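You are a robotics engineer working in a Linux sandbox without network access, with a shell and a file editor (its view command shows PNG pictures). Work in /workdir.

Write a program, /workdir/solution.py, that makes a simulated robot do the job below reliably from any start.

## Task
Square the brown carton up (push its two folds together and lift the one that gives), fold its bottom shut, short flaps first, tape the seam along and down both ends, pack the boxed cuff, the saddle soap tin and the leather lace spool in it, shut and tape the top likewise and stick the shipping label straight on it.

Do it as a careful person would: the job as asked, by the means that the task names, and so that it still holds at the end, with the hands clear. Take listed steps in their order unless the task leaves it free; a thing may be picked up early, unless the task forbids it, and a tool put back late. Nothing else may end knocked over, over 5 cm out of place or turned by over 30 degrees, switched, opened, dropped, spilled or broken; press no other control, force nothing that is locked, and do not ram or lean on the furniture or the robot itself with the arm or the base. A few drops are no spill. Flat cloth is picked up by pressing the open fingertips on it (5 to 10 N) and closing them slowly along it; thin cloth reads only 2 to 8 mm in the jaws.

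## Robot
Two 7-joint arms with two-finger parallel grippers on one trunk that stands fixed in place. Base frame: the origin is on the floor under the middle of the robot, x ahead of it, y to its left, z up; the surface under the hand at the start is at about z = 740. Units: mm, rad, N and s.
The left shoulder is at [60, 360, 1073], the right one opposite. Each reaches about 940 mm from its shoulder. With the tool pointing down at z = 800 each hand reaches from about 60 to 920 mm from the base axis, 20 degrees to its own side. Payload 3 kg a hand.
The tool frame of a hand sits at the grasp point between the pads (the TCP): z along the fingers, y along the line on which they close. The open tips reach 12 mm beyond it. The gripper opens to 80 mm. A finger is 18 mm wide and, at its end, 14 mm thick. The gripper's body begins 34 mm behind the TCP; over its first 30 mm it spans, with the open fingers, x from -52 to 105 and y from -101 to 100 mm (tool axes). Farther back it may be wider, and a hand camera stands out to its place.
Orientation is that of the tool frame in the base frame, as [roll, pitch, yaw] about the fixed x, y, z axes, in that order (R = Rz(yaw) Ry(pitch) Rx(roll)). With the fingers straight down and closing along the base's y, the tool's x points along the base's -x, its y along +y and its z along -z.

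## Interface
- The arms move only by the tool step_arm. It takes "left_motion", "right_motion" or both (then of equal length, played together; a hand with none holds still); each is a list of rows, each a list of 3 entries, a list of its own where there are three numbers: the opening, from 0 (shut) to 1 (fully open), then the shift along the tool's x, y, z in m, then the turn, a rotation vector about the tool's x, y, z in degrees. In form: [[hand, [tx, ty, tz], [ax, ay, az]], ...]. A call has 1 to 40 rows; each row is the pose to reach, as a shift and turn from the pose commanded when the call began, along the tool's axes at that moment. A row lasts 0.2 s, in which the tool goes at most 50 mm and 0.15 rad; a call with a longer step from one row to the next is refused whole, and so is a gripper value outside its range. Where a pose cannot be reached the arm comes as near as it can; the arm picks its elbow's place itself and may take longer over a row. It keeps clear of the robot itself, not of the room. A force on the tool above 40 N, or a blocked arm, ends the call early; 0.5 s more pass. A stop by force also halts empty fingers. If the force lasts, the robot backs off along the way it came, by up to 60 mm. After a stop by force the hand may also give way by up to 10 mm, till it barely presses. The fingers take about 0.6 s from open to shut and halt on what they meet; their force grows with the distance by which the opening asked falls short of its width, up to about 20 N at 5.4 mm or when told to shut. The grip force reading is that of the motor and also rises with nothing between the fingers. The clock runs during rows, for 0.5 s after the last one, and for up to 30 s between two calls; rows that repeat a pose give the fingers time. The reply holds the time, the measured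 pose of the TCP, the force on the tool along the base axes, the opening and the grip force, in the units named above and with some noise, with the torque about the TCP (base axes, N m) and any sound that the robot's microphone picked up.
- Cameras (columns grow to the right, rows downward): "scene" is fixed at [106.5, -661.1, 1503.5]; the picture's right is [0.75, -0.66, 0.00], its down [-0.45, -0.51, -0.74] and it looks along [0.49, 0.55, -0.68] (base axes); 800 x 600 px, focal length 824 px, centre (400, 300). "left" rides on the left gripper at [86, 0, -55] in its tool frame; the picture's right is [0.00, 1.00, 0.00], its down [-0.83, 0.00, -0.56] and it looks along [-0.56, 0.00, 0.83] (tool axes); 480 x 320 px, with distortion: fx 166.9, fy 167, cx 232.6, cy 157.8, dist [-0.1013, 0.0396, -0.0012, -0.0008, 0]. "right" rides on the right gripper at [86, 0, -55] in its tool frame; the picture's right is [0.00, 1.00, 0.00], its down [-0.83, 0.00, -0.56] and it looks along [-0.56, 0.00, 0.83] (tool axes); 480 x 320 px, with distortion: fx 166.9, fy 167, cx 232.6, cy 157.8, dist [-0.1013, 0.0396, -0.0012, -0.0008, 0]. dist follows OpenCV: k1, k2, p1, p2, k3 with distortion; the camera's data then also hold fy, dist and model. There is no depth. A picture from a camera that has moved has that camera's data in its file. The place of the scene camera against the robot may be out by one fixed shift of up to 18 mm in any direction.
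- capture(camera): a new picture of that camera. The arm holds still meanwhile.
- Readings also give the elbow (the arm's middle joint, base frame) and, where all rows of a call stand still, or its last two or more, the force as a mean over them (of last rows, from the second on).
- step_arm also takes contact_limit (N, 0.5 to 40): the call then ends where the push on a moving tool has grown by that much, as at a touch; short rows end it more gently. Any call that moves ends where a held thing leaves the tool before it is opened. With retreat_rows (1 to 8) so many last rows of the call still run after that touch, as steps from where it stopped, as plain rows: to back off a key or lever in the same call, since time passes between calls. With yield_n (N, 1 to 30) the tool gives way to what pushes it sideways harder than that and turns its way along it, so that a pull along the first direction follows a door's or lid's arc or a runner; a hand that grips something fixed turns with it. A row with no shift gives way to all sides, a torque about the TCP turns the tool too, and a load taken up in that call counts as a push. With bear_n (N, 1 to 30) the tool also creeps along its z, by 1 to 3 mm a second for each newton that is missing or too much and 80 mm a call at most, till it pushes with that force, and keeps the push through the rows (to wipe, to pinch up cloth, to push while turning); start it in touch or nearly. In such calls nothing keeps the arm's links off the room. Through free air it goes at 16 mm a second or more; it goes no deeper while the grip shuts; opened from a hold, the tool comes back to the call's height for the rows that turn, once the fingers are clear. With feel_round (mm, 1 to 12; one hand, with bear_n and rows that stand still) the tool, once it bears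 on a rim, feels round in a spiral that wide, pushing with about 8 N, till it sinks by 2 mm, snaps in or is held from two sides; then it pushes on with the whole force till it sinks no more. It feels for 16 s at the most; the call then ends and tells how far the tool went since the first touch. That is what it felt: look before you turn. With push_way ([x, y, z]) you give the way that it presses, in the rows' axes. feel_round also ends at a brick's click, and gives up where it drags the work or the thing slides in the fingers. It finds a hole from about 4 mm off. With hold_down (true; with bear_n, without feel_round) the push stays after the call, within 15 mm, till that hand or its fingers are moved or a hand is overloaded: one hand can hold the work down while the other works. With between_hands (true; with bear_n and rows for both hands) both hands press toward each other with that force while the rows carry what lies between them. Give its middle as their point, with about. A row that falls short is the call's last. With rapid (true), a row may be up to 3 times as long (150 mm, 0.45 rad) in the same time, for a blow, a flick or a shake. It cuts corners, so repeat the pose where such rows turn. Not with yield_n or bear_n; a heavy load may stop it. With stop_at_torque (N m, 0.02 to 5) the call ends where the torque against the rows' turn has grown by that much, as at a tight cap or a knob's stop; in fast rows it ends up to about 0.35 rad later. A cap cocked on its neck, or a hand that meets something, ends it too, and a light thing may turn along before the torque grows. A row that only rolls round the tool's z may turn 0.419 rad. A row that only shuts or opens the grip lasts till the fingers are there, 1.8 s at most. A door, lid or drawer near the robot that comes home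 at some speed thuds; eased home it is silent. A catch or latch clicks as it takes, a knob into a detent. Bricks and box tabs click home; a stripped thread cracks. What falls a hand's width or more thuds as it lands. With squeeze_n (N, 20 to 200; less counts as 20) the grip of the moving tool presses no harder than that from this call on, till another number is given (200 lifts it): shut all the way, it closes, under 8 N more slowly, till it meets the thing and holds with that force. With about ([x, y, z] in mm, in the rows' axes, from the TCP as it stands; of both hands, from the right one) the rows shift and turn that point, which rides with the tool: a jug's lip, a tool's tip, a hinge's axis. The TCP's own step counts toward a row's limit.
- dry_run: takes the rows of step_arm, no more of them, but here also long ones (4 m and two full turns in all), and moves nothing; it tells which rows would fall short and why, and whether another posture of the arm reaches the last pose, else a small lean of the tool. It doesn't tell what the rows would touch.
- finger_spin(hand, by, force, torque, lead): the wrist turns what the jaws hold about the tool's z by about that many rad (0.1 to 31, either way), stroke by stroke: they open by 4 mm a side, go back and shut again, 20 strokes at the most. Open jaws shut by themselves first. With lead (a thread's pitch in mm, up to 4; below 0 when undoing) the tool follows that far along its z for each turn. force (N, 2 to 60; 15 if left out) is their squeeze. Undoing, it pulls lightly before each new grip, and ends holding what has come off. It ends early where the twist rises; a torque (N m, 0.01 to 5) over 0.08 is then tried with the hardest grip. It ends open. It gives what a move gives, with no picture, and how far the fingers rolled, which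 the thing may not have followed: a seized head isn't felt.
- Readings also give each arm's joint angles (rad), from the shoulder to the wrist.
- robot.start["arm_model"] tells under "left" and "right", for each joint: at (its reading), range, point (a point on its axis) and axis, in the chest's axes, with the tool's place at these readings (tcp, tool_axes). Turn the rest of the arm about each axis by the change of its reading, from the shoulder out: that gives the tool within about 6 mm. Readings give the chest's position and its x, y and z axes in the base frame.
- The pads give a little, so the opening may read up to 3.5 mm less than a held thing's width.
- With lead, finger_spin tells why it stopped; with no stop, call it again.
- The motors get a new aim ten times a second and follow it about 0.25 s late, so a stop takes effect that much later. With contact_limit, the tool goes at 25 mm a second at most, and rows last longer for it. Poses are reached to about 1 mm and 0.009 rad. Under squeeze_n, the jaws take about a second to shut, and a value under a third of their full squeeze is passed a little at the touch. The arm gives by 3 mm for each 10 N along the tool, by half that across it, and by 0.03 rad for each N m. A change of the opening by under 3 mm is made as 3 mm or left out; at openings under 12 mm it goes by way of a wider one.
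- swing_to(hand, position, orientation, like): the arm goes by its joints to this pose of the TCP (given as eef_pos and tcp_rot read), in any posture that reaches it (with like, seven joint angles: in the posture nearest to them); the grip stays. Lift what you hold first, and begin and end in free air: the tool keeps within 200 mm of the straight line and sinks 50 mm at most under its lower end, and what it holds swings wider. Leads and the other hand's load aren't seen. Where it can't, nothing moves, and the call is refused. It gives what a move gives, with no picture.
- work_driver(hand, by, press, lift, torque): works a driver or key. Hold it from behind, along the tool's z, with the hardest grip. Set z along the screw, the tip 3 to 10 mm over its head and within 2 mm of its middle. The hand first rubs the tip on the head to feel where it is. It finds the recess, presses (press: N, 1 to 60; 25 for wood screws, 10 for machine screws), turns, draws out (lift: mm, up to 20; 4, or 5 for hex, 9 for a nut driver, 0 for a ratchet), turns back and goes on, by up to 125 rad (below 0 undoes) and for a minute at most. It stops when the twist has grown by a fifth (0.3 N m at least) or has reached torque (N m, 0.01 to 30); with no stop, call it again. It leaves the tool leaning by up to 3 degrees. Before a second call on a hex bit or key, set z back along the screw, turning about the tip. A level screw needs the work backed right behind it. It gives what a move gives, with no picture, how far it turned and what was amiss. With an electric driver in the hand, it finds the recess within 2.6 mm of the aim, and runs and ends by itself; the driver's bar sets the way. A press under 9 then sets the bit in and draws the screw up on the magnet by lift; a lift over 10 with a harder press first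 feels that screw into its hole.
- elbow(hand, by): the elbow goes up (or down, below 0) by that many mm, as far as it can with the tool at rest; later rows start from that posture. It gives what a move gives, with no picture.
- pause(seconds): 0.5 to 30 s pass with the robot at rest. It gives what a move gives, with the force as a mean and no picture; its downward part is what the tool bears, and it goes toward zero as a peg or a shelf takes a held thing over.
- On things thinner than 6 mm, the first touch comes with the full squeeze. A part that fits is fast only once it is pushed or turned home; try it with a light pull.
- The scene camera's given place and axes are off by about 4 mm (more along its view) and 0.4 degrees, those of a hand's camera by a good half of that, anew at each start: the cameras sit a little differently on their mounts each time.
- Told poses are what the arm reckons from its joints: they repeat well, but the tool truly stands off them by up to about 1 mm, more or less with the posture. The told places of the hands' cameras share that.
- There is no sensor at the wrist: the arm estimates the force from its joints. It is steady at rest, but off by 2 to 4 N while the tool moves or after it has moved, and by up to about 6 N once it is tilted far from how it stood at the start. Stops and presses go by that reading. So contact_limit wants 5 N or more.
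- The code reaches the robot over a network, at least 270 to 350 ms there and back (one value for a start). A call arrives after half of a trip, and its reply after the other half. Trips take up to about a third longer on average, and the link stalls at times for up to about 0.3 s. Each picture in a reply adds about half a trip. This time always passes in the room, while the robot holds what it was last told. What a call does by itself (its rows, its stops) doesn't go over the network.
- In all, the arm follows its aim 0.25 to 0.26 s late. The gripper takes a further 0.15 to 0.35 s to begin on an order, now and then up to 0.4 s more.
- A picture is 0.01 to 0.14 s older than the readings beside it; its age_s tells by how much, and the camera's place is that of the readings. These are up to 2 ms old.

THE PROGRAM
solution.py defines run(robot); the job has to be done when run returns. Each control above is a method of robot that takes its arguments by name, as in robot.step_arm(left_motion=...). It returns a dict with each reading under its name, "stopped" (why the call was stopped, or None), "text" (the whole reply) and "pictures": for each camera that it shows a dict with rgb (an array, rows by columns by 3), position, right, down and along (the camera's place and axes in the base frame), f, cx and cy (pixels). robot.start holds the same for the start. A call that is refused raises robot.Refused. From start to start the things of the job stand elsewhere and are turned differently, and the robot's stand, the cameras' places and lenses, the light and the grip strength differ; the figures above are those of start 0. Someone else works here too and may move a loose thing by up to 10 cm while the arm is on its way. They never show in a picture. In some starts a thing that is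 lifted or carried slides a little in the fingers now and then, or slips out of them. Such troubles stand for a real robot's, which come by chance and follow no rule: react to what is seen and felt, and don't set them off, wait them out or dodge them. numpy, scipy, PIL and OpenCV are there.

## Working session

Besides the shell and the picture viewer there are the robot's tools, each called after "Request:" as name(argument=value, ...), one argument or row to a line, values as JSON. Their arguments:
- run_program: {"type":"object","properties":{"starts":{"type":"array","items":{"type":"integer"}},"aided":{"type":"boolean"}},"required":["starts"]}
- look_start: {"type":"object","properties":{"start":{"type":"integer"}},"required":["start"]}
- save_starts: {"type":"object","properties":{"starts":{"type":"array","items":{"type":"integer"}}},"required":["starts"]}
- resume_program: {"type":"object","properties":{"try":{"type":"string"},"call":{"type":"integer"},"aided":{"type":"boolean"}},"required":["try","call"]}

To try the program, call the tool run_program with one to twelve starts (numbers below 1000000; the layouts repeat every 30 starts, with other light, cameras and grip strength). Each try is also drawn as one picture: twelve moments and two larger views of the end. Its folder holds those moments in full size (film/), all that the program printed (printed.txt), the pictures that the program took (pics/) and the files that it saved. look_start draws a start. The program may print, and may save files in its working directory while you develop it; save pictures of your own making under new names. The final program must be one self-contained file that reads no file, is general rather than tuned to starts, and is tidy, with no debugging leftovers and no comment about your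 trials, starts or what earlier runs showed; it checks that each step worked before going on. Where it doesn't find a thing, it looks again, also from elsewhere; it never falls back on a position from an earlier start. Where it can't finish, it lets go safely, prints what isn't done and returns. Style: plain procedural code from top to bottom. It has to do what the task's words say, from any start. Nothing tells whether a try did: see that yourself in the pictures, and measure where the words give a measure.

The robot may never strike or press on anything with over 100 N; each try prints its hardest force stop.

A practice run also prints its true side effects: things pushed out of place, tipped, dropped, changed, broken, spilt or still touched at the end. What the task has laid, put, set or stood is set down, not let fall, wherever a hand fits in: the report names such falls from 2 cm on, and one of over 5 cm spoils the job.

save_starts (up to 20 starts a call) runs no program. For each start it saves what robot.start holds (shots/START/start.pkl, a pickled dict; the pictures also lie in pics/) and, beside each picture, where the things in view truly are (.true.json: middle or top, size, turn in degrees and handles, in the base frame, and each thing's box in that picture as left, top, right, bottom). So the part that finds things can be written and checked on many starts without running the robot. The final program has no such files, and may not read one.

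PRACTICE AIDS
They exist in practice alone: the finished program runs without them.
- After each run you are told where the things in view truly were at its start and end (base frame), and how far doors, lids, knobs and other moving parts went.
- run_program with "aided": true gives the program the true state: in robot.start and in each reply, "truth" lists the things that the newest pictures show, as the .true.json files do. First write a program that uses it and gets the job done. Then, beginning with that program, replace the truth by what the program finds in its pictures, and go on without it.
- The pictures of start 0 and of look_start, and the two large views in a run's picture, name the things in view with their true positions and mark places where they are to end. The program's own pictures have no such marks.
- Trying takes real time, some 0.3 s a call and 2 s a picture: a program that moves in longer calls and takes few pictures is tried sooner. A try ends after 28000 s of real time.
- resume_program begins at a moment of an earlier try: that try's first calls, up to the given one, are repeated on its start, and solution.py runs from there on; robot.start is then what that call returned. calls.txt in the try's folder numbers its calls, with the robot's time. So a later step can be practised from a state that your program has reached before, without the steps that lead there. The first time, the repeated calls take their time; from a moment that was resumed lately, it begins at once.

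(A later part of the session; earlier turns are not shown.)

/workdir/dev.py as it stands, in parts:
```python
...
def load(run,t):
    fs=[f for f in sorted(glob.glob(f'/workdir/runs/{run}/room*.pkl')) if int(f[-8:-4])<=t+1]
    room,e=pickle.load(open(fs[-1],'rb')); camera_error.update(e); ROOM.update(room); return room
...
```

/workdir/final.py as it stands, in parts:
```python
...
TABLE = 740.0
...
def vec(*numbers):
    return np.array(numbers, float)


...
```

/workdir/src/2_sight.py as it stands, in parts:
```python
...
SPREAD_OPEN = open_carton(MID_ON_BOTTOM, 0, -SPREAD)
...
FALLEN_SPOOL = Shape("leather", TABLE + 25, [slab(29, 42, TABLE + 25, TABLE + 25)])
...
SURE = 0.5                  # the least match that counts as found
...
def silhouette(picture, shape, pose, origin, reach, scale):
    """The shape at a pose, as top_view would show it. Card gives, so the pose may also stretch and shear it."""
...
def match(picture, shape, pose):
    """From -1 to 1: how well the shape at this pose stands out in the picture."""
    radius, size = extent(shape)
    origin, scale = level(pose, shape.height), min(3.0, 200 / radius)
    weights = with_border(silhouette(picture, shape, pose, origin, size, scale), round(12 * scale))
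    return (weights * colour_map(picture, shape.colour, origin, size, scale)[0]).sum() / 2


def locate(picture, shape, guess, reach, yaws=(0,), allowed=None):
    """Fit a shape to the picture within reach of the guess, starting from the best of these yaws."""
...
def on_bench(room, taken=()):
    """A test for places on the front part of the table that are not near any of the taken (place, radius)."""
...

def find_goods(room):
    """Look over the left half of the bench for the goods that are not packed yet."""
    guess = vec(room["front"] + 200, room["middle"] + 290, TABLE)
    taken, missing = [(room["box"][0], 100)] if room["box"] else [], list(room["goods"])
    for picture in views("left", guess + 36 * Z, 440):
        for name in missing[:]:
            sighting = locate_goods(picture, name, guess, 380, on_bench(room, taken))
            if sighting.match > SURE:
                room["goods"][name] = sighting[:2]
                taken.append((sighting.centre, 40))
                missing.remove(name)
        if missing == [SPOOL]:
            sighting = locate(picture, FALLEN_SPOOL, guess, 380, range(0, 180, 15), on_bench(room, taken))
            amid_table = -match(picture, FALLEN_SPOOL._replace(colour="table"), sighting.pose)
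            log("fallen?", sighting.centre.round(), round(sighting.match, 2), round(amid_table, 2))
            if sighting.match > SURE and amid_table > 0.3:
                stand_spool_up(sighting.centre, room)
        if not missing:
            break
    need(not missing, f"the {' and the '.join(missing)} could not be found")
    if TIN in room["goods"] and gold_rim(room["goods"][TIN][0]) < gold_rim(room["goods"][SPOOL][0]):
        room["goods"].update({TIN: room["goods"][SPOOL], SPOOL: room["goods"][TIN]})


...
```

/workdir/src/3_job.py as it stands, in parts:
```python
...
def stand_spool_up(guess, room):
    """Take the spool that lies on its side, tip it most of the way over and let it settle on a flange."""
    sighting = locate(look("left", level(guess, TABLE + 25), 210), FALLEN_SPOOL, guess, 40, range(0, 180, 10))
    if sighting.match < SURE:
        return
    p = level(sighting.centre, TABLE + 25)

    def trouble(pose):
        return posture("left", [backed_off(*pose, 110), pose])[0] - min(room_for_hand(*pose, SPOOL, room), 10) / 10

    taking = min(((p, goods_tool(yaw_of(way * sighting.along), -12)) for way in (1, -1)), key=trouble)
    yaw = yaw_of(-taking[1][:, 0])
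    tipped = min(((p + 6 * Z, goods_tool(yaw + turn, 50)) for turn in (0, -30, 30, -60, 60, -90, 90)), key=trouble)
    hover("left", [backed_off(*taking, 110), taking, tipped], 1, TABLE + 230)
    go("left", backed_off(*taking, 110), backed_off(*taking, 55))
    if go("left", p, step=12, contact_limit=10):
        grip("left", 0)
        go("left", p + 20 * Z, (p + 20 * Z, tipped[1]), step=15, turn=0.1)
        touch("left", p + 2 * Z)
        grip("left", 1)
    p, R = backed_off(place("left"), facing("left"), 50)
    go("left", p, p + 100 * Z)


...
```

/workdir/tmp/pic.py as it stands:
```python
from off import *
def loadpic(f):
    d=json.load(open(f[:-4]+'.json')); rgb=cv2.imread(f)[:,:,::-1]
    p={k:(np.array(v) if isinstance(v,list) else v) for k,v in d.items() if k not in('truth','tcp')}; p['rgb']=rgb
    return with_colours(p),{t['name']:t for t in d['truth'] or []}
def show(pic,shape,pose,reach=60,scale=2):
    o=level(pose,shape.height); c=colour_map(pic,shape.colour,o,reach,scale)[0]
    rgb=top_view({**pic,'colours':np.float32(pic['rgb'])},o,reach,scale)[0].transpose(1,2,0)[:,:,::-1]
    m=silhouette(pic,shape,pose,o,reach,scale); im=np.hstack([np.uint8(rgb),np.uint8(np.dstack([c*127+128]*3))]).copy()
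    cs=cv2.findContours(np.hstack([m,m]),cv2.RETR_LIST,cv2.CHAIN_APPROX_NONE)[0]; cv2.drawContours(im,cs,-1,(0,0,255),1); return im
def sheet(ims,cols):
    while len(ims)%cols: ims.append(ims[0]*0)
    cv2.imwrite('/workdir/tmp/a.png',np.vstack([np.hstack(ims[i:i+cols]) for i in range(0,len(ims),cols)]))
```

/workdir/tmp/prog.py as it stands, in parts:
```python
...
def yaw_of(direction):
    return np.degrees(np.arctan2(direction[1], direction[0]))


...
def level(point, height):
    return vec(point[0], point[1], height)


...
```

```bash
cd /workdir && python - <<'EOF'
def edit(f,pairs):
    s=open(f).read()
    for a,b in pairs:
        assert s.count(a)==1,(a,s.count(a))
        s=s.replace(a,b)
    open(f,'w').write(s)
edit('src/2_sight.py',[
('''            amid_table = -match(picture, FALLEN_SPOOL._replace(colour="table"), sighting.pose)
            log("fallen?", sighting.centre.round(), round(sighting.match, 2), round(amid_table, 2))
            if sighting.match > SURE and amid_table > 0.3:
''','''            log("fallen?", sighting.centre.round(), round(sighting.match, 2), carton_hides(picture, sighting.centre, room))
            if sighting.match > SURE and not carton_hides(picture, sighting.centre, room):
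'''),
('''def find_goods(room):''','''def carton_hides(picture, point, room):
    """Tells whether the picture shows the open carton where this point would be."""
    if not room["box"]:
        return False
    centre, along = room["box"]
    return silhouette(picture, SPREAD_OPEN, (*centre[:2], yaw_of(along), 0, 0, 0), level(point, TABLE + 25), 1, 1).any()


def find_goods(room):'''),
])
EOF
python build.py; cd tmp; cat > t2.py <<'EOF'
from pic import *
P.log=lambda *a:None
d='/workdir/runs/107_start230/'
for n,t0 in(('v65',975),('v66',975),('v67',975),('v72',1029)):
    room=load('107_start230',t0)
    p,t=loadpic(glob.glob(d+n+'*.png')[0])
    s=locate(p, FALLEN_SPOOL, vec(467,330,740), 380, range(0, 180, 15), on_bench(room, [(room['box'][0],100),(vec(594,600,0),40),(vec(392,361,0),40)]))
    print(n,s.centre,round(s.match,2),carton_hides(p,s.centre,room),carton_hides(p,vec(392,361,0),room))
EOF
python t2.py; cd ..; grep -n "" runs/107_start230/calls.txt | awk '$2>940 && $2<972' | cut -d: -f2 | tr '\n' ';'
```

```text
1622 lines; longest 127
v65 [669.45271107 615.81739831 740.        ] 0.55 False False
v66 [396.84032019  76.91038509 740.        ] 0.46 True False
v67 [405.20112562 244.96913621 740.        ] 0.65 True False
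v72 [402.27891253 100.84089129 740.        ] 0.61 True False
433 940.3 s step_arm;434 943.0 s swing_to;435 944.6 s step_arm;436 945.9 s step_arm;437 946.3 s capture;438 949.3 s swing_to;439 950.9 s step_arm;440 951.3 s capture;441 952.8 s step_arm;442 956.0 s step_arm;443 958.6 s step_arm;444 960.3 s step_arm;445 964.9 s step_arm;446 965.9 s step_arm;447 967.7 s step_arm;448 969.8 s swing_to;
```

```bash
cd /workdir && sed -i 's/if sighting.match > SURE and not carton_hides/if sighting.match > 0.65 and not carton_hides/' src/2_sight.py && python - <<'EOF'
s=open('src/3_job.py').read()
a='''    if sighting.match < SURE:
        return
    p = level(sighting.centre, TABLE + 25)'''
assert a in s
open('src/3_job.py','w').write(s.replace(a,a.replace('SURE','0.65')))
EOF
cp drv.py solution.py
```

```text
(no output)
```

Request:
run_program(
  starts=[230,211,236,237,238,239,240,241,242,243],
  aided=true,
)

```text
start 230: the program ran to its end; ended at 1491 s after 649 calls; force stops 1, the hardest at 40 N; side effects: none; picture: runs/108_start230/film.png
truly, at the start (base frame, mm): brown carton middle [421.0, 139.0, 742.0], turned -91.0 degrees; boxed cuff middle [341.0, 428.0, 758.0], turned 31.0 degrees; brown carton inside top [377.0, 140.0, 818.0], turned -91.0 degrees; saddle soap tin middle [400.0, 315.0, 753.0], turned 53.0 degrees; leather lace spool middle [571.0, 292.0, 758.0], turned 176.0 degrees; shipping label middle [547.0, -240.0, 815.0], turned -86.0 degrees; brown carton back top flap middle [507.0, -12.0, 751.0], turned to 0.0 degrees (shut 90.0, open 0.0); brown carton back wall middle [418.0, -11.0, 751.0], turned to 178.0 degrees (shut 90.0, open 0.0); brown carton front top flap middle [510.0, 138.0, 742.0], turned to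 0.0 degrees (shut 90.0, open 0.0); brown carton left wall middle [422.0, 169.0, 748.0], turned to 2.0 degrees (shut 90.0, open 0.0); carton leaflet middle [791.0, 25.0, 873.0], turned -93.0 degrees; brown carton left top flap middle [507.0, 168.0, 748.0], turned to 0.0 degrees (shut 90.0, open 0.0); brown carton left bottom flap middle [337.0, 171.0, 748.0], turned to 0.0 degrees (shut 90.0, open 0.0); brown carton back bottom flap middle [330.0, -9.0, 751.0], turned to 0.0 degrees (shut 90.0, open 0.0); label feeder middle [573.0, -238.0, 777.0], turned -86.0 degrees; brown carton front bottom flap middle [332.0, 141.0, 742.0], turned to 0.0 degrees (shut 90.0, open 0.0)
truly, at the end (base frame, mm): brown carton middle [497.0, 107.0, 792.0], turned -179.0 degrees; shipping label middle [493.0, 148.0, 845.0], turned -89.0 degrees; brown carton back top flap middle [489.0, 223.0, 843.0], turned to 90.2 degrees (shut 90.0, open 0.0); brown carton right top flap middle [424.0, 185.0, 838.0], turned to 91.6 degrees (shut 90.0, open 0.0); red tape gun middle [410.0, -383.0, 769.0], turned 87.0 degrees; brown carton back wall middle [489.0, 261.0, 792.0], turned to 92.5 degrees (shut 90.0, open 0.0); brown carton front top flap middle [497.0, 146.0, 843.0], turned to 90.3 degrees (shut 90.0, open 0.0); brown carton left top flap middle [562.0, 184.0, 839.0], turned to 90.7 degrees (shut 90.0, open 0.0); brown carton right wall middle [386.0, 183.0, 792.0], turned to 87.5 degrees (shut 90.0, open 0.0); label feeder middle [574.0, -238.0, 777.0], turned -86.0 degrees; brown carton left wall middle [600.0, 186.0, 792.0], turned to 87.5 degrees (shut 90.0, open 0.0)
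truly, parts that move: brown carton back top flap turns from 90 (shut) to 0 (open) degrees: 0 at the start, -67.2 to 90.4 on the way, 90.2 at the end; brown carton back wall turns from 90 (shut) to 0 (open) degrees: 178 at the start, 45 to 178 on the way, 92.5 at the end; brown carton front top flap turns from 90 (shut) to 0 (open) degrees: 0 at the start, -65.4 to 90.4 on the way, 90.3 at the end; brown carton left wall turns from 90 (shut) to 0 (open) degrees: 2 at the start, 2 to 135 on the way, 87.5 at the end; brown carton left top flap turns from 90 (shut) to 0 (open) degrees: 0 at the start, -1.5 to 149.7 on the way, 90.7 at the end; brown carton left bottom flap turns from 90 (shut) to 0 (open) degrees: 0 at the start, 0 to 153 on the way, 89.7 at the end; brown carton back bottom flap turns from 90 (shut) to 0 (open) degrees: 0 at the start, 0 to 90.4 on the way, 90 at the end; brown carton front bottom flap turns from 90 (shut) to 0 (open) degrees: 0 at the start, 0 to 90.4 on the way, 90 at the end
[141] !! ['set_aside:876', 'clear_the_bench:891'] stopped in row 8 (left hand): the held thing left the tool; the commanded pose is now the  []
[1373] !! ['peel_label:1547', 'stick_label:1565'] stopped in row 4 (right hand): the force on the tool passed its limit at 40 N (the reading []
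The carton is packed, taped and labelled.

start 211: the program ran to its end; ended at 1497 s after 636 calls; force stops 0; side effects: none; picture: runs/108_start211/film.png
truly, at the start (base frame, mm): boxed cuff middle [368.0, 339.0, 758.0], turned 144.0 degrees; brown carton inside top [423.0, 141.0, 818.0], turned -115.0 degrees; saddle soap tin middle [610.0, 279.0, 753.0], turned -47.0 degrees; leather lace spool middle [496.0, 427.0, 758.0], turned 37.0 degrees; shipping label middle [515.0, -341.0, 815.0], turned -81.0 degrees; brown carton left bottom flap middle [400.0, 185.0, 748.0], turned to 0.0 degrees (shut 90.0, open 0.0); brown carton left wall middle [476.0, 149.0, 748.0], turned to 2.0 degrees (shut 90.0, open 0.0); brown carton front bottom flap middle [383.0, 160.0, 742.0], turned to 0.0 degrees (shut 90.0, open 0.0); carton leaflet middle [835.0, 0.0, 873.0], turned -87.0 degrees; brown carton left top flap middle [553.0, 112.0, 748.0], turned to 0.0 degrees (shut 90.0, open 0.0); brown carton front top flap middle [544.0, 84.0, 742.0], turned to 0.0 degrees (shut 90.0, open 0.0); brown carton back top flap middle [479.0, -52.0, 751.0], turned to 0.0 degrees (shut 90.0, open 0.0); brown carton back wall middle [399.0, -14.0, 751.0], turned to 178.0 degrees (shut 90.0, open 0.0); brown carton back bottom flap middle [319.0, 25.0, 751.0], turned to 0.0 degrees (shut 90.0, open 0.0); card bundle middle [790.0, 475.0, 761.0], turned -90.0 degrees
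truly, at the end (base frame, mm): brown carton middle [510.0, 35.0, 792.0], turned -178.0 degrees; shipping label middle [508.0, 76.0, 845.0], turned -88.0 degrees; red tape gun middle [380.0, -325.0, 769.0], turned 92.0 degrees; label feeder middle [541.0, -337.0, 777.0], turned -81.0 degrees; brown carton back top flap middle [500.0, 150.0, 843.0], turned to 90.2 degrees (shut 90.0, open 0.0); brown carton back wall middle [498.0, 188.0, 792.0], turned to 92.5 degrees (shut 90.0, open 0.0); brown carton right top flap middle [435.0, 111.0, 838.0], turned to 91.5 degrees (shut 90.0, open 0.0); brown carton right wall middle [397.0, 108.0, 792.0], turned to 87.5 degrees (shut 90.0, open 0.0); brown carton left top flap middle [573.0, 112.0, 837.0], turned to 92.8 degrees (shut 90.0, open 0.0); brown carton front top flap middle [508.0, 73.0, 843.0], turned to 90.3 degrees (shut 90.0, open 0.0)
truly, parts that move: brown carton left bottom flap turns from 90 (shut) to 0 (open) degrees: 0 at the start, 0 to 151.9 on the way, 89.7 at the end; brown carton left wall turns from 90 (shut) to 0 (open) degrees: 2 at the start, 2 to 135 on the way, 87.5 at the end; brown carton front bottom flap turns from 90 (shut) to 0 (open) degrees: 0 at the start, 0 to 90.4 on the way, 90 at the end; brown carton left top flap turns from 90 (shut) to 0 (open) degrees: 0 at the start, -0.1 to 153.1 on the way, 92.8 at the end; brown carton front top flap turns from 90 (shut) to 0 (open) degrees: 0 at the start, -67 to 90.5 on the way, 90.3 at the end; brown carton back top flap turns from 90 (shut) to 0 (open) degrees: 0 at the start, -68 to 90.4 on the way, 90.2 at the end; brown carton back wall turns from 90 (shut) to 0 (open) degrees: 178 at the start, 45 to 178 on the way, 92.5 at the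 end; brown carton back bottom flap turns from 90 (shut) to 0 (open) degrees: 0 at the start, -0.1 to 90.4 on the way, 90 at the end
[544] !! ['take_gun:1274', 'tape_seam:1321'] stopped in row 4 (right hand): the held thing left the tool; the commanded pose is now the []
The carton is packed, taped and labelled.

start 236: the program ran to its end; ended at 1372 s after 598 calls; force stops 0; side effects: none; picture: runs/108_start236/film.png
truly, at the start (base frame, mm): brown carton middle [500.0, 95.0, 742.0], turned -90.0 degrees; boxed cuff middle [588.0, 428.0, 758.0], turned -116.0 degrees; brown carton inside top [455.0, 95.0, 818.0], turned -90.0 degrees; saddle soap tin middle [660.0, 239.0, 753.0], turned -30.0 degrees; leather lace spool middle [465.0, 386.0, 758.0], turned 152.0 degrees; shipping label middle [610.0, -365.0, 815.0], turned -90.0 degrees; brown carton back top flap middle [589.0, -55.0, 751.0], turned to 0.0 degrees (shut 90.0, open 0.0); label feeder middle [636.0, -365.0, 777.0], turned -90.0 degrees; carton leaflet middle [869.0, -15.0, 873.0], turned -90.0 degrees; brown carton back wall middle [500.0, -55.0, 751.0], turned to 178.0 degrees (shut 90.0, open 0.0); brown carton left bottom flap middle [415.0, 125.0, 748.0], turned to 0.0 degrees (shut 90.0, open 0.0); brown carton left wall middle [500.0, 125.0, 748.0], turned to 2.0 degrees (shut 90.0, open 0.0); brown carton right bottom flap middle [415.0, -85.0, 744.0], turned to -0.0 degrees (shut 90.0, open 0.0); brown carton back bottom flap middle [411.0, -55.0, 751.0], turned to 0.0 degrees (shut 90.0, open 0.0); red tape gun middle [440.0, -381.0, 769.0], turned 90.0 degrees; brown carton front top flap middle [589.0, 95.0, 742.0], turned to 0.0 degrees (shut 90.0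, open 0.0)
truly, at the end (base frame, mm): brown carton middle [493.0, -6.0, 792.0], turned 180.0 degrees; shipping label middle [492.0, 36.0, 845.0], turned -90.0 degrees; red tape gun middle [437.0, -380.0, 769.0], turned 91.0 degrees; brown carton back top flap middle [487.0, 109.0, 843.0], turned to 90.2 degrees (shut 90.0, open 0.0); brown carton back wall middle [487.0, 147.0, 792.0], turned to 92.5 degrees (shut 90.0, open 0.0); label feeder middle [636.0, -365.0, 777.0], turned -90.0 degrees; brown carton right top flap middle [422.0, 72.0, 837.0], turned to 92.9 degrees (shut 90.0, open 0.0); brown carton left top flap middle [559.0, 69.0, 839.0], turned to 90.5 degrees (shut 90.0, open 0.0); brown carton right wall middle [383.0, 70.0, 792.0], turned to 87.5 degrees (shut 90.0, open 0.0); brown carton front top flap middle [493.0, 32.0, 843.0], turned to 90.3 degrees (shut 90.0, open 0.0)
truly, parts that move: brown carton back top flap turns from 90 (shut) to 0 (open) degrees: 0 at the start, -67.6 to 90.4 on the way, 90.2 at the end; brown carton back wall turns from 90 (shut) to 0 (open) degrees: 178 at the start, 45 to 178 on the way, 92.5 at the end; brown carton left bottom flap turns from 90 (shut) to 0 (open) degrees: 0 at the start, 0 to 152.8 on the way, 89.7 at the end; brown carton left wall turns from 90 (shut) to 0 (open) degrees: 2 at the start, 2 to 135 on the way, 87.5 at the end; brown carton right bottom flap turns from 90 (shut) to 0 (open) degrees: -0 at the start, -0 to 153.2 on the way, 89.8 at the end; brown carton back bottom flap turns from 90 (shut) to 0 (open) degrees: 0 at the start, 0 to 90.4 on the way, 90 at the end; brown carton front top flap turns from 90 (shut) to 0 (open) degrees: 0 at the start, -66.4 to 90.4 on the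 way, 90.3 at the end; brown carton left top flap turns from 90 (shut) to 0 (open) degrees: 0 at the start, -1.5 to 149.1 on the way, 90.5 at the end
[956] !! ['rise:251', 'find_box:703'] None ['d as far as the arm can: row 4 (row 4: the arm is stretched; short by 24.0 mm and 0.0 rad)']
The carton is packed, taped and labelled.

start 237: the program ran to its end; ended at 1533 s after 652 calls; force stops 0; side effects: none; picture: runs/108_start237/film.png
truly, at the start (base frame, mm): brown carton middle [400.0, 45.0, 742.0], turned -90.0 degrees; boxed cuff middle [412.0, 352.0, 758.0], turned 87.0 degrees; brown carton inside top [355.0, 45.0, 818.0], turned -90.0 degrees; saddle soap tin middle [568.0, 170.0, 753.0], turned 15.0 degrees; leather lace spool middle [342.0, 216.0, 758.0], turned -81.0 degrees; shipping label middle [510.0, -415.0, 815.0], turned -90.0 degrees; carton leaflet middle [769.0, -65.0, 873.0], turned -90.0 degrees; brown carton back top flap middle [489.0, -105.0, 751.0], turned to 0.0 degrees (shut 90.0, open 0.0); card bundle middle [740.0, 375.0, 761.0], turned -90.0 degrees; brown carton front top flap middle [489.0, 45.0, 742.0], turned to 0.0 degrees (shut 90.0, open 0.0); brown carton back wall middle [400.0, -105.0, 751.0], turned to 178.0 degrees (shut 90.0, open 0.0); brown carton left top flap middle [485.0, 75.0, 748.0], turned to 0.0 degrees (shut 90.0, open 0.0); label feeder middle [536.0, -415.0, 777.0], turned -90.0 degrees; brown carton left wall middle [400.0, 75.0, 748.0], turned to 2.0 degrees (shut 90.0, open 0.0); brown carton back bottom flap middle [311.0, -105.0, 751.0], turned to 0.0 degrees (shut 90.0, open 0.0); brown carton front bottom flap middle [311.0, 45.0, 742.0], turned to 0.0 degrees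 (shut 90.0, open 0.0)
truly, at the end (base frame, mm): brown carton middle [475.0, -4.0, 792.0], turned 180.0 degrees; shipping label middle [476.0, 39.0, 845.0], turned -90.0 degrees; red tape gun middle [340.0, -423.0, 769.0], turned 86.0 degrees; label feeder middle [536.0, -415.0, 777.0], turned -90.0 degrees; brown carton back top flap middle [469.0, 112.0, 843.0], turned to 90.2 degrees (shut 90.0, open 0.0); brown carton back wall middle [469.0, 150.0, 792.0], turned to 92.5 degrees (shut 90.0, open 0.0); brown carton right top flap middle [404.0, 75.0, 837.0], turned to 92.5 degrees (shut 90.0, open 0.0); brown carton left top flap middle [541.0, 72.0, 838.0], turned to 91.8 degrees (shut 90.0, open 0.0); brown carton right wall middle [366.0, 73.0, 792.0], turned to 87.5 degrees (shut 90.0, open 0.0); brown carton front top flap middle [476.0, 35.0, 843.0], turned to 90.3 degrees (shut 90.0, open 0.0)
truly, parts that move: brown carton back top flap turns from 90 (shut) to 0 (open) degrees: 0 at the start, -67.4 to 90.4 on the way, 90.2 at the end; brown carton front top flap turns from 90 (shut) to 0 (open) degrees: 0 at the start, -66.9 to 90.4 on the way, 90.3 at the end; brown carton back wall turns from 90 (shut) to 0 (open) degrees: 178 at the start, 45 to 178 on the way, 92.5 at the end; brown carton left top flap turns from 90 (shut) to 0 (open) degrees: 0 at the start, -0.9 to 151.5 on the way, 91.8 at the end; brown carton left wall turns from 90 (shut) to 0 (open) degrees: 2 at the start, 2 to 135 on the way, 87.5 at the end; brown carton back bottom flap turns from 90 (shut) to 0 (open) degrees: 0 at the start, 0 to 90.4 on the way, 90 at the end; brown carton front bottom flap turns from 90 (shut) to 0 (open) degrees: 0 at the start, 0 to 90.4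 on the way, 90 at the end; brown carton left bottom flap turns from 90 (shut) to 0 (open) degrees: 0 at the start, 0 to 153.8 on the way, 90.2 at the end
The carton is packed, taped and labelled.

start 238: the program ran to its end; ended at 1371 s after 597 calls; force stops 0; side effects: none; picture: runs/108_start238/film.png
truly, at the start (base frame, mm): brown carton middle [450.0, 45.0, 742.0], turned -90.0 degrees; boxed cuff middle [475.0, 363.0, 758.0], turned -153.0 degrees; brown carton inside top [405.0, 45.0, 818.0], turned -90.0 degrees; saddle soap tin middle [659.0, 119.0, 753.0], turned 36.0 degrees; leather lace spool middle [358.0, 241.0, 758.0], turned -104.0 degrees; shipping label middle [560.0, -415.0, 815.0], turned -90.0 degrees; brown carton left top flap middle [535.0, 75.0, 748.0], turned to 0.0 degrees (shut 90.0, open 0.0); brown carton left wall middle [450.0, 75.0, 748.0], turned to 2.0 degrees (shut 90.0, open 0.0); carton leaflet middle [819.0, -65.0, 873.0], turned -90.0 degrees; brown carton front top flap middle [539.0, 45.0, 742.0], turned to 0.0 degrees (shut 90.0, open 0.0); brown carton back top flap middle [539.0, -105.0, 751.0], turned to 0.0 degrees (shut 90.0, open 0.0); brown carton right top flap middle [535.0, -135.0, 744.0], turned to -0.0 degrees (shut 90.0, open 0.0); brown carton left bottom flap middle [365.0, 75.0, 748.0], turned to 0.0 degrees (shut 90.0, open 0.0); brown carton back wall middle [450.0, -105.0, 751.0], turned to 178.0 degrees (shut 90.0, open 0.0); brown carton front bottom flap middle [361.0, 45.0, 742.0], turned to 0.0 degrees (shut 90.0, open 0.0); card bundle middle [790.0, 375.0, 761.0], turned -90.0 degrees
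truly, at the end (base frame, mm): brown carton middle [496.0, -2.0, 792.0], turned 180.0 degrees; shipping label middle [495.0, 41.0, 845.0], turned -90.0 degrees; red tape gun middle [394.0, -424.0, 769.0], turned 89.0 degrees; label feeder middle [586.0, -415.0, 777.0], turned -90.0 degrees; brown carton back top flap middle [490.0, 114.0, 843.0], turned to 90.3 degrees (shut 90.0, open 0.0); brown carton back wall middle [491.0, 152.0, 792.0], turned to 92.5 degrees (shut 90.0, open 0.0); brown carton right top flap middle [425.0, 77.0, 836.0], turned to 94.0 degrees (shut 90.0, open 0.0); brown carton right wall middle [386.0, 76.0, 792.0], turned to 87.5 degrees (shut 90.0, open 0.0); brown carton left top flap middle [562.0, 73.0, 839.0], turned to 90.2 degrees (shut 90.0, open 0.0); brown carton front top flap middle [496.0, 37.0, 843.0], turned to 90.3 degrees (shut 90.0, open 0.0)
truly, parts that move: brown carton left top flap turns from 90 (shut) to 0 (open) degrees: 0 at the start, -0.5 to 148.6 on the way, 90.2 at the end; brown carton left wall turns from 90 (shut) to 0 (open) degrees: 2 at the start, 2 to 135 on the way, 87.5 at the end; brown carton front top flap turns from 90 (shut) to 0 (open) degrees: 0 at the start, -67.5 to 90.4 on the way, 90.3 at the end; brown carton back top flap turns from 90 (shut) to 0 (open) degrees: 0 at the start, -66.7 to 90.4 on the way, 90.3 at the end; brown carton right top flap turns from 90 (shut) to 0 (open) degrees: -0 at the start, -0 to 155 on the way, 94 at the end; brown carton left bottom flap turns from 90 (shut) to 0 (open) degrees: 0 at the start, 0 to 153.8 on the way, 90.2 at the end; brown carton back wall turns from 90 (shut) to 0 (open) degrees: 178 at the start, 45 to 178 on the way, 92.5 at the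 end; brown carton front bottom flap turns from 90 (shut) to 0 (open) degrees: 0 at the start, 0 to 90.4 on the way, 90 at the end
[12] !! ['find_leaflet:560', 'survey:724'] None [' as far as the arm can: row 11 (row 11: the arm is stretched; short by 5.0 mm and 0.0 rad)']
[953] !! ['rise:251', 'find_box:703'] None ['d as far as the arm can: row 4 (row 4: the arm is stretched; short by 18.0 mm and 0.0 rad)']
The carton is packed, taped and labelled.

start 239: the program ran to its end; ended at 1398 s after 598 calls; force stops 0; side effects: none; picture: runs/108_start239/film.png
truly, at the start (base frame, mm): brown carton middle [477.0, 81.0, 742.0], turned -113.0 degrees; boxed cuff middle [348.0, 400.0, 758.0], turned 110.0 degrees; brown carton inside top [436.0, 99.0, 818.0], turned -113.0 degrees; saddle soap tin middle [421.0, 268.0, 753.0], turned -172.0 degrees; leather lace spool middle [505.0, 453.0, 758.0], turned 137.0 degrees; shipping label middle [515.0, -401.0, 815.0], turned -86.0 degrees; carton leaflet middle [759.0, -17.0, 873.0], turned -84.0 degrees; brown carton back top flap middle [500.0, -92.0, 751.0], turned to 0.0 degrees (shut 90.0, open 0.0); brown carton back wall middle [418.0, -57.0, 751.0], turned to 178.0 degrees (shut 90.0, open 0.0); card bundle middle [740.0, 425.0, 761.0], turned -90.0 degrees; brown carton front top flap middle [559.0, 46.0, 742.0], turned to 0.0 degrees (shut 90.0, open 0.0); brown carton left top flap middle [567.0, 75.0, 748.0], turned to 0.0 degrees (shut 90.0, open 0.0); brown carton left bottom flap middle [411.0, 142.0, 748.0], turned to 0.0 degrees (shut 90.0, open 0.0); brown carton left wall middle [489.0, 109.0, 748.0], turned to 2.0 degrees (shut 90.0, open 0.0); brown carton back bottom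 flap middle [336.0, -22.0, 751.0], turned to 0.0 degrees (shut 90.0, open 0.0); label feeder middle [541.0, -399.0, 777.0], turned -86.0 degrees
truly, at the end (base frame, mm): brown carton middle [453.0, -7.0, 792.0], turned -180.0 degrees; shipping label middle [450.0, 34.0, 845.0], turned -91.0 degrees; red tape gun middle [372.0, -332.0, 769.0], turned 80.0 degrees; label feeder middle [540.0, -399.0, 777.0], turned -86.0 degrees; brown carton back top flap middle [446.0, 108.0, 843.0], turned to 90.2 degrees (shut 90.0, open 0.0); brown carton back wall middle [446.0, 146.0, 792.0], turned to 92.5 degrees (shut 90.0, open 0.0); brown carton right top flap middle [381.0, 71.0, 837.0], turned to 92.6 degrees (shut 90.0, open 0.0); brown carton left top flap middle [518.0, 68.0, 839.0], turned to 90.5 degrees (shut 90.0, open 0.0); brown carton front top flap middle [453.0, 31.0, 843.0], turned to 90.3 degrees (shut 90.0, open 0.0); brown carton right wall middle [342.0, 70.0, 792.0], turned to 87.5 degrees (shut 90.0, open 0.0)
truly, parts that move: brown carton back top flap turns from 90 (shut) to 0 (open) degrees: 0 at the start, -66.9 to 90.4 on the way, 90.2 at the end; brown carton back wall turns from 90 (shut) to 0 (open) degrees: 178 at the start, 45 to 178 on the way, 92.5 at the end; brown carton front top flap turns from 90 (shut) to 0 (open) degrees: 0 at the start, -67.8 to 90.4 on the way, 90.3 at the end; brown carton left top flap turns from 90 (shut) to 0 (open) degrees: 0 at the start, -0.9 to 149.5 on the way, 90.5 at the end; brown carton left bottom flap turns from 90 (shut) to 0 (open) degrees: 0 at the start, 0 to 152.4 on the way, 89.7 at the end; brown carton left wall turns from 90 (shut) to 0 (open) degrees: 2 at the start, 2 to 135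 on the way, 87.5 at the end; brown carton back bottom flap turns from 90 (shut) to 0 (open) degrees: 0 at the start, -0.2 to 90.4 on the way, 90 at the end; brown carton front bottom flap turns from 90 (shut) to 0 (open) degrees: 0 at the start, 0 to 90.4 on the way, 90 at the end
The carton is packed, taped and labelled.

start 240: the program ran to its end; ended at 1352 s after 592 calls; force stops 0; side effects: none; picture: runs/108_start240/film.png
truly, at the start (base frame, mm): brown carton middle [567.0, 35.0, 742.0], turned -95.0 degrees; boxed cuff middle [450.0, 259.0, 758.0], turned 8.0 degrees; brown carton inside top [523.0, 39.0, 818.0], turned -95.0 degrees; saddle soap tin middle [625.0, 366.0, 753.0], turned -76.0 degrees; leather lace spool middle [577.0, 274.0, 758.0], turned -180.0 degrees; shipping label middle [578.0, -450.0, 815.0], turned -109.0 degrees; brown carton back top flap middle [642.0, -122.0, 751.0], turned to 0.0 degrees (shut 90.0, open 0.0); brown carton back wall middle [553.0, -114.0, 751.0], turned to 178.0 degrees (shut 90.0, open 0.0); carton leaflet middle [846.0, -62.0, 873.0], turned -95.0 degrees; brown carton back bottom flap middle [465.0, -106.0, 751.0], turned to 0.0 degrees (shut 90.0, open 0.0); brown carton front top flap middle [656.0, 27.0, 742.0], turned to 0.0 degrees (shut 90.0, open 0.0); brown carton left top flap middle [655.0, 57.0, 748.0], turned to 0.0 degrees (shut 90.0, open 0.0); brown carton left wall middle [570.0, 65.0, 748.0], turned to 2.0 degrees (shut 90.0, open 0.0); brown carton front bottom flap middle [479.0, 43.0, 742.0], turned to 0.0 degrees (shut 90.0, open 0.0); label feeder middle [603.0, -458.0, 777.0], turned -109.0 degrees; brown carton left bottom flap middle [485.0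, 73.0, 748.0], turned to 0.0 degrees (shut 90.0, open 0.0)
truly, at the end (base frame, mm): brown carton middle [496.0, -2.0, 792.0], turned 179.0 degrees; boxed cuff middle [394.0, 500.0, 758.0], turned 0.0 degrees; shipping label middle [493.0, 41.0, 845.0], turned -90.0 degrees; red tape gun middle [441.0, -385.0, 769.0], turned 92.0 degrees; brown carton back top flap middle [491.0, 113.0, 843.0], turned to 90.2 degrees (shut 90.0, open 0.0); label feeder middle [603.0, -458.0, 777.0], turned -109.0 degrees; brown carton back wall middle [492.0, 151.0, 792.0], turned to 92.5 degrees (shut 90.0, open 0.0); brown carton right top flap middle [425.0, 77.0, 836.0], turned to 95.0 degrees (shut 90.0, open 0.0); brown carton right wall middle [387.0, 76.0, 792.0], turned to 87.5 degrees (shut 90.0, open 0.0); brown carton left top flap middle [562.0, 72.0, 839.0], turned to 90.2 degrees (shut 90.0, open 0.0); brown carton front top flap middle [496.0, 36.0, 843.0], turned to 90.3 degrees (shut 90.0, open 0.0)
truly, parts that move: brown carton back top flap turns from 90 (shut) to 0 (open) degrees: 0 at the start, -67 to 90.4 on the way, 90.2 at the end; brown carton back wall turns from 90 (shut) to 0 (open) degrees: 178 at the start, 45 to 178 on the way, 92.5 at the end; brown carton back bottom flap turns from 90 (shut) to 0 (open) degrees: 0 at the start, 0 to 90.4 on the way, 90 at the end; brown carton front top flap turns from 90 (shut) to 0 (open) degrees: 0 at the start, -66.8 to 90.4 on the way, 90.3 at the end; brown carton left top flap turns from 90 (shut) to 0 (open) degrees: 0 at the start, 0 to 148.7 on the way, 90.2 at the end; brown carton left wall turns from 90 (shut) to 0 (open) degrees: 2 at the start, 2 to 135 on the way, 87.5 at the end; brown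 carton front bottom flap turns from 90 (shut) to 0 (open) degrees: 0 at the start, 0 to 90.4 on the way, 90 at the end; brown carton left bottom flap turns from 90 (shut) to 0 (open) degrees: 0 at the start, 0 to 152.5 on the way, 89.7 at the end
[806] !! ['pick_up:827', 'set_down_inside:1415'] stopped in row 4 (left hand): the held thing left the tool; the commanded pose is now the  []
[937] !! ['rise:251', 'find_box:703'] None ['d as far as the arm can: row 4 (row 4: the arm is stretched; short by 29.0 mm and 0.0 rad)']
The carton is packed, taped and labelled.

start 241: the program ran to its end; ended at 1432 s after 612 calls; force stops 0; side effects: none; picture: runs/108_start241/film.png
truly, at the start (base frame, mm): boxed cuff middle [368.0, 339.0, 758.0], turned 144.0 degrees; brown carton inside top [423.0, 141.0, 818.0], turned -116.0 degrees; saddle soap tin middle [610.0, 279.0, 753.0], turned -47.0 degrees; leather lace spool middle [496.0, 427.0, 758.0], turned 37.0 degrees; shipping label middle [515.0, -341.0, 815.0], turned -81.0 degrees; brown carton back top flap middle [479.0, -52.0, 751.0], turned to 0.0 degrees (shut 90.0, open 0.0); brown carton back wall middle [399.0, -14.0, 751.0], turned to 178.0 degrees (shut 90.0, open 0.0); brown carton front top flap middle [544.0, 83.0, 742.0], turned to 0.0 degrees (shut 90.0, open 0.0); brown carton back bottom flap middle [319.0, 25.0, 751.0], turned to 0.0 degrees (shut 90.0, open 0.0); brown carton left top flap middle [553.0, 112.0, 748.0], turned to 0.0 degrees (shut 90.0, open 0.0); brown carton left wall middle [476.0, 149.0, 748.0], turned to 2.0 degrees (shut 90.0, open 0.0); red tape gun middle [380.0, -329.0, 769.0], turned 93.0 degrees; brown carton front bottom flap middle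 [383.0, 160.0, 742.0], turned to 0.0 degrees (shut 90.0, open 0.0); label feeder middle [541.0, -337.0, 777.0], turned -81.0 degrees; brown carton left bottom flap middle [400.0, 185.0, 748.0], turned to 0.0 degrees (shut 90.0, open 0.0); carton leaflet middle [835.0, 0.0, 873.0], turned -87.0 degrees
truly, at the end (base frame, mm): brown carton middle [498.0, 39.0, 792.0], turned 179.0 degrees; shipping label middle [496.0, 83.0, 845.0], turned -90.0 degrees; red tape gun middle [377.0, -325.0, 769.0], turned 92.0 degrees; brown carton back top flap middle [493.0, 154.0, 843.0], turned to 90.2 degrees (shut 90.0, open 0.0); label feeder middle [541.0, -337.0, 777.0], turned -81.0 degrees; brown carton right top flap middle [427.0, 118.0, 837.0], turned to 92.7 degrees (shut 90.0, open 0.0); brown carton back wall middle [494.0, 193.0, 792.0], turned to 92.5 degrees (shut 90.0, open 0.0); brown carton right wall middle [389.0, 117.0, 792.0], turned to 87.5 degrees (shut 90.0, open 0.0); brown carton left top flap middle [565.0, 114.0, 839.0], turned to 90.0 degrees (shut 90.0, open 0.0); brown carton front top flap middle [499.0, 77.0, 843.0], turned to 90.3 degrees (shut 90.0, open 0.0)
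truly, parts that move: brown carton back top flap turns from 90 (shut) to 0 (open) degrees: 0 at the start, -67.3 to 90.4 on the way, 90.2 at the end; brown carton back wall turns from 90 (shut) to 0 (open) degrees: 178 at the start, 45 to 178 on the way, 92.5 at the end; brown carton front top flap turns from 90 (shut) to 0 (open) degrees: 0 at the start, -66.9 to 90.4 on the way, 90.3 at the end; brown carton back bottom flap turns from 90 (shut) to 0 (open) degrees: 0 at the start, -0.1 to 90.3 on the way, 90 at the end; brown carton left top flap turns from 90 (shut) to 0 (open) degrees: 0 at the start, -1.5 to 147.8 on the way, 90 at the end; brown carton left wall turns from 90 (shut) to 0 (open) degrees: 2 at the start, 2 to 135 on the way, 87.5 at the end; brown carton front bottom flap turns from 90 (shut) to 0 (open) degrees: 0 at the start, 0 to 90.4 on the way, 90 at the end; brown carton left bottom flap turns from 90 (shut) to 0 (open) degrees: 0 at the start, 0 to 154.2 on the way, 90.5 at the end
The carton is packed, taped and labelled.

start 242: the program ran to its end; ended at 1422 s after 603 calls; force stops 1, the hardest at 40 N; side effects: none; picture: runs/108_start242/film.png
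truly, at the start (base frame, mm): brown carton middle [400.0, 95.0, 742.0], turned -90.0 degrees; boxed cuff middle [301.0, 322.0, 758.0], turned -55.0 degrees; brown carton inside top [355.0, 95.0, 818.0], turned -90.0 degrees; saddle soap tin middle [420.0, 424.0, 753.0], turned -19.0 degrees; leather lace spool middle [418.0, 336.0, 758.0], turned -49.0 degrees; shipping label middle [510.0, -365.0, 815.0], turned -90.0 degrees; brown carton back wall middle [400.0, -55.0, 751.0], turned to 178.0 degrees (shut 90.0, open 0.0); brown carton back top flap middle [489.0, -55.0, 751.0], turned to 0.0 degrees (shut 90.0, open 0.0); brown carton right wall middle [400.0, -85.0, 744.0], turned to 2.0 degrees (shut 90.0, open 0.0); brown carton back bottom flap middle [311.0, -55.0, 751.0], turned to 0.0 degrees (shut 90.0, open 0.0); brown carton right top flap middle [485.0, -85.0, 744.0], turned to -0.0 degrees (shut 90.0, open 0.0); brown carton right bottom flap middle [315.0, -85.0, 744.0], turned to -0.0 degrees (shut 90.0, open 0.0); brown carton left wall middle [400.0, 125.0, 748.0], turned to 2.0 degrees (shut 90.0, open 0.0); brown carton left top flap middle [485.0, 125.0, 748.0], turned to 0.0 degrees (shut 90.0, open 0.0); brown carton left bottom flap middle [315.0, 125.0, 748.0], turned to 0.0 degrees (shut 90.0, open 0.0); brown carton front top flap middle [489.0, 95.0, 742.0], turned to 0.0 degrees (shut 90.0, open 0.0)
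truly, at the end (base frame, mm): brown carton middle [474.0, -5.0, 792.0], turned 180.0 degrees; shipping label middle [472.0, 36.0, 845.0], turned -91.0 degrees; red tape gun middle [344.0, -376.0, 769.0], turned 88.0 degrees; label feeder middle [536.0, -365.0, 777.0], turned -90.0 degrees; brown carton back top flap middle [468.0, 110.0, 843.0], turned to 90.2 degrees (shut 90.0, open 0.0); brown carton back wall middle [468.0, 148.0, 792.0], turned to 92.5 degrees (shut 90.0, open 0.0); brown carton right top flap middle [402.0, 73.0, 837.0], turned to 92.5 degrees (shut 90.0, open 0.0); brown carton left top flap middle [540.0, 70.0, 839.0], turned to 90.0 degrees (shut 90.0, open 0.0); brown carton right wall middle [364.0, 72.0, 792.0], turned to 87.5 degrees (shut 90.0, open 0.0); brown carton front top flap middle [474.0, 33.0, 843.0], turned to 90.3 degrees (shut 90.0, open 0.0)
truly, parts that move: brown carton back wall turns from 90 (shut) to 0 (open) degrees: 178 at the start, 45 to 178 on the way, 92.5 at the end; brown carton back top flap turns from 90 (shut) to 0 (open) degrees: 0 at the start, -67.2 to 90.4 on the way, 90.2 at the end; brown carton right wall turns from 90 (shut) to 0 (open) degrees: 2 at the start, 2 to 135 on the way, 87.5 at the end; brown carton back bottom flap turns from 90 (shut) to 0 (open) degrees: 0 at the start, 0 to 90.4 on the way, 90 at the end; brown carton right top flap turns from 90 (shut) to 0 (open) degrees: -0 at the start, -1.5 to 152.8 on the way, 92.5 at the end; brown carton right bottom flap turns from 90 (shut) to 0 (open) degrees: -0 at the start, -0 to 150.4 on the way, 89.7 at the end; brown carton left wall turns from 90 (shut) to 0 (open) degrees: 2 at the start, 2 to 135 on the way, 87.5 at the end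; brown carton left top flap turns from 90 (shut) to 0 (open) degrees: 0 at the start, -1.3 to 148.1 on the way, 90 at the end
[1126] !! ['slide_gun:1211', 'take_gun:1261'] stopped in row 6 (right hand): the force on the tool passed its limit at 40 N (the reading []
The carton is packed, taped and labelled.

start 243: the program ran to its end; ended at 1424 s after 611 calls; force stops 0; side effects: none; picture: runs/108_start243/film.png
truly, at the start (base frame, mm): brown carton middle [501.0, 174.0, 742.0], turned -88.0 degrees; boxed cuff middle [368.0, 520.0, 758.0], turned -25.0 degrees; brown carton inside top [456.0, 173.0, 818.0], turned -88.0 degrees; saddle soap tin middle [376.0, 388.0, 753.0], turned 1.0 degrees; leather lace spool middle [565.0, 373.0, 758.0], turned -115.0 degrees; shipping label middle [572.0, -289.0, 815.0], turned -110.0 degrees; brown carton back wall middle [505.0, 24.0, 751.0], turned to 178.0 degrees (shut 90.0, open 0.0); brown carton back top flap middle [593.0, 27.0, 751.0], turned to 0.0 degrees (shut 90.0, open 0.0); brown carton back bottom flap middle [416.0, 22.0, 751.0], turned to 0.0 degrees (shut 90.0, open 0.0); carton leaflet middle [794.0, 74.0, 873.0], turned -90.0 degrees; brown carton front top flap middle [589.0, 176.0, 742.0], turned to 0.0 degrees (shut 90.0, open 0.0); brown carton left wall middle [500.0, 204.0, 748.0], turned to 2.0 degrees (shut 90.0, open 0.0); brown carton left top flap middle [585.0, 206.0, 748.0], turned to 0.0 degrees (shut 90.0, open 0.0); brown carton front bottom flap middle [412.0, 172.0, 742.0], turned to 0.0 degrees (shut 90.0, open 0.0); label feeder middle [597.0, -298.0, 777.0], turned -110.0 degrees; brown carton left bottom flap middle [415.0, 202.0, 748.0],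 turned to 0.0 degrees (shut 90.0, open 0.0)
truly, at the end (base frame, mm): brown carton middle [498.0, 93.0, 792.0], turned -179.0 degrees; shipping label middle [495.0, 137.0, 845.0], turned -88.0 degrees; brown carton back top flap middle [489.0, 209.0, 843.0], turned to 90.2 degrees (shut 90.0, open 0.0); brown carton right top flap middle [424.0, 170.0, 838.0], turned to 91.8 degrees (shut 90.0, open 0.0); red tape gun middle [368.0, -323.0, 769.0], turned 96.0 degrees; brown carton back wall middle [489.0, 247.0, 792.0], turned to 92.5 degrees (shut 90.0, open 0.0); brown carton front top flap middle [497.0, 131.0, 843.0], turned to 90.3 degrees (shut 90.0, open 0.0); brown carton left top flap middle [562.0, 170.0, 838.0], turned to 91.4 degrees (shut 90.0, open 0.0); brown carton right wall middle [386.0, 168.0, 792.0], turned to 87.5 degrees (shut 90.0, open 0.0); label feeder middle [597.0, -298.0, 777.0], turned -110.0 degrees; brown carton left wall middle [600.0, 172.0, 792.0], turned to 87.5 degrees (shut 90.0, open 0.0)
truly, parts that move: brown carton back wall turns from 90 (shut) to 0 (open) degrees: 178 at the start, 45 to 178 on the way, 92.5 at the end; brown carton back top flap turns from 90 (shut) to 0 (open) degrees: 0 at the start, -68.1 to 90.4 on the way, 90.2 at the end; brown carton back bottom flap turns from 90 (shut) to 0 (open) degrees: 0 at the start, -0.1 to 90.4 on the way, 90 at the end; brown carton front top flap turns from 90 (shut) to 0 (open) degrees: 0 at the start, -66.9 to 90.4 on the way, 90.3 at the end; brown carton left wall turns from 90 (shut) to 0 (open) degrees: 2 at the start, 2 to 135 on the way, 87.5 at the end; brown carton left top flap turns from 90 (shut) to 0 (open) degrees: 0 at the start, -1 to 150.8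 on the way, 91.4 at the end; brown carton front bottom flap turns from 90 (shut) to 0 (open) degrees: 0 at the start, 0 to 90.4 on the way, 90 at the end; brown carton left bottom flap turns from 90 (shut) to 0 (open) degrees: 0 at the start, 0 to 153.7 on the way, 90.2 at the end
The carton is packed, taped and labelled.
```

```bash
cd /workdir; grep -v cramped runs/108_start240/log.txt | awk -F'[][]' '$2>790 && $2<925' | cut -c1-150 | grep -v "rim\|box 0"; awk '$2>795 && $2<830' runs/108_start240/calls.txt | tr '\n' ';'; echo; echo; grep -v cramped runs/108_start230/log.txt | awk -F'[][]' '$2>1340 && $2<1420' | cut -c1-170; grep handy runs/108_start230/log.txt;  echo; grep -v cramped runs/108_start242/log.txt | awk -F'[][]' '$2>1105 && $2<1160' | cut -c1-150
```

```text
[791] top [0.91 0.61]
[791] see box [489.  72.] -0.5 err [-0.6  1.2] 0.0 bbf=90 btf=-38 bw=92 ftf=-38 ltf=0 lw=88 rtf=0 rw=88
[797] see boxed cuff [398. 498.] 0.1 err [0.5 3.3] 0.1 
[806] !! ['pick_up:827', 'set_down_inside:1415'] stopped in row 4 (left hand): the held thing left the tool; the commanded pose is now the  []
[822] see box [490.  72.] -0.3 err [-0.4  1.3] 0.3 btf=-38 bw=92 ftf=-38 lbf=90 ltf=0 lw=88 rtf=0 rw=88
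[822] inside boxed cuff [-78. -86.   0.] -0.0
[828] see saddle soap tin [638. 497.] 0.0 err [ 0.3 -0.2] 
[853] in: L e=[-1, 2, -2] F=[0, -1, 1] g=52.4 R e=[0, 0, 0] F=[2, 2, 2] g=64.0 
[856] down -20.1: L e=[-1, 2, -2] F=[0, 0, 1] g=52.4 R e=[0, 0, 0] F=[2, 2, 3] g=64.0 
[869] see box [490.  68.] -0.4 err [-0.5  0.9] 0.2 btf=-38 bw=92 ftf=-38 lbf=90 ltf=0 lw=88 rtf=0 rw=88
[869] inside saddle soap tin [ -4. -39.   0.] 0.89
[873] see leather lace spool [518. 498.] 0.0 err [0.4 1.8] 
[897] in: L e=[1, -1, -1] F=[-1, -1, -1] g=42.8 R e=[0, 0, 0] F=[0, 3, 0] g=64.0 
[900] down -19.9: L e=[1, -1, -2] F=[-2, -2, -1] g=42.8 R e=[0, 0, 0] F=[0, 4, 0] g=64.0 
[913] see box [490.  68.] -0.4 err [-0.4  1. ] 0.1 btf=-38 bw=92 ftf=-38 lbf=90 ltf=0 lw=88 rtf=0 rw=88
[913] inside leather lace spool [-0. 17.  0.] 0.81
369 797.1 s step_arm;370 797.4 s capture;371 798.9 s step_arm;372 801.9 s step_arm;373 804.5 s step_arm;374 806.4 s step_arm;375 813.4 s step_arm;376 814.4 s step_arm;377 816.0 s step_arm;378 818.7 s swing_to;379 820.7 s step_arm;380 822.0 s step_arm;381 822.3 s capture;382 825.9 s swing_to;383 828.3 s step_arm;384 828.6 s capture;

[1346] top [0.9  0.86]
[1346] box 0 [0.91 0.88]
[1346] see box [491. 184.] 0.6 err [1.1 0.3] bbf=90 btf=90 bw=92 ftf=90 lbf=90 ltf=91 lw=88 rtf=92
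[1360] see label [ 548. -239.] 4.0 err [0.9 0.7] 0.0 
[1373] !! ['peel_label:1547', 'stick_label:1565'] stopped in row 4 (right hand): the force on the tool passed its limit at 40 N (the reading []
[1385] see label [ 548. -239.] 3.8 err [0.8 0.9] -0.2 
[1404] label pinched roll 25 gap 0.3 q=[ 0.34  0.2  -0.02  2.5  -1.45  0.54  0.13]: L e=[0, 0, 0] F=[1, 0, -2] g=79.6 R e=[1, 0, 0] F=[0, 1, 0] g=0.3 
[1411] peeled gap 0.3: L e=[0, 0, 0] F=[1, 0, -2] g=79.6 R e=[1, 0, 0] F=[1, 1, -2] g=0.3 
[541] handy [ 432. -419.  740.] 94.7972283758276 from [ 422. -419.  740.]
[1177] handy [ 432. -419.  740.] 94.7972283758276 from [ 422. -419.  740.]

[1115] top [0.92 0.38]
[1115] box 0 [0.92 0.39]
[1115] see box [466.  71.] -0.6 err [-0.1  0.4] -0.1 bbf=90 btf=45 bw=92 ftf=44 lbf=90 ltf=90 lw=88 rtf=93 rw=88
[1115] handy [ 417. -257.  740.] 89.6893456791226 from [ 357. -417.  740.]
[1122] see gun [ 359. -413.] 89.7 err [-3.4  2.7] -0.3 
[1126] !! ['slide_gun:1211', 'take_gun:1261'] stopped in row 6 (right hand): the force on the tool passed its limit at 40 N (the reading []
[1126] roll force 1.4
[1130] see gun [ 359. -413.] 89.6 err [-3.4  2.6] -0.4 
[1135] roll force 10.9
[1145] see gun [ 417. -259.] 90.0 err [-2.8  1.9] -0.0 
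[1151] see gun [ 419. -261.] 89.5 err [-1.  -0.1] -0.5 
```

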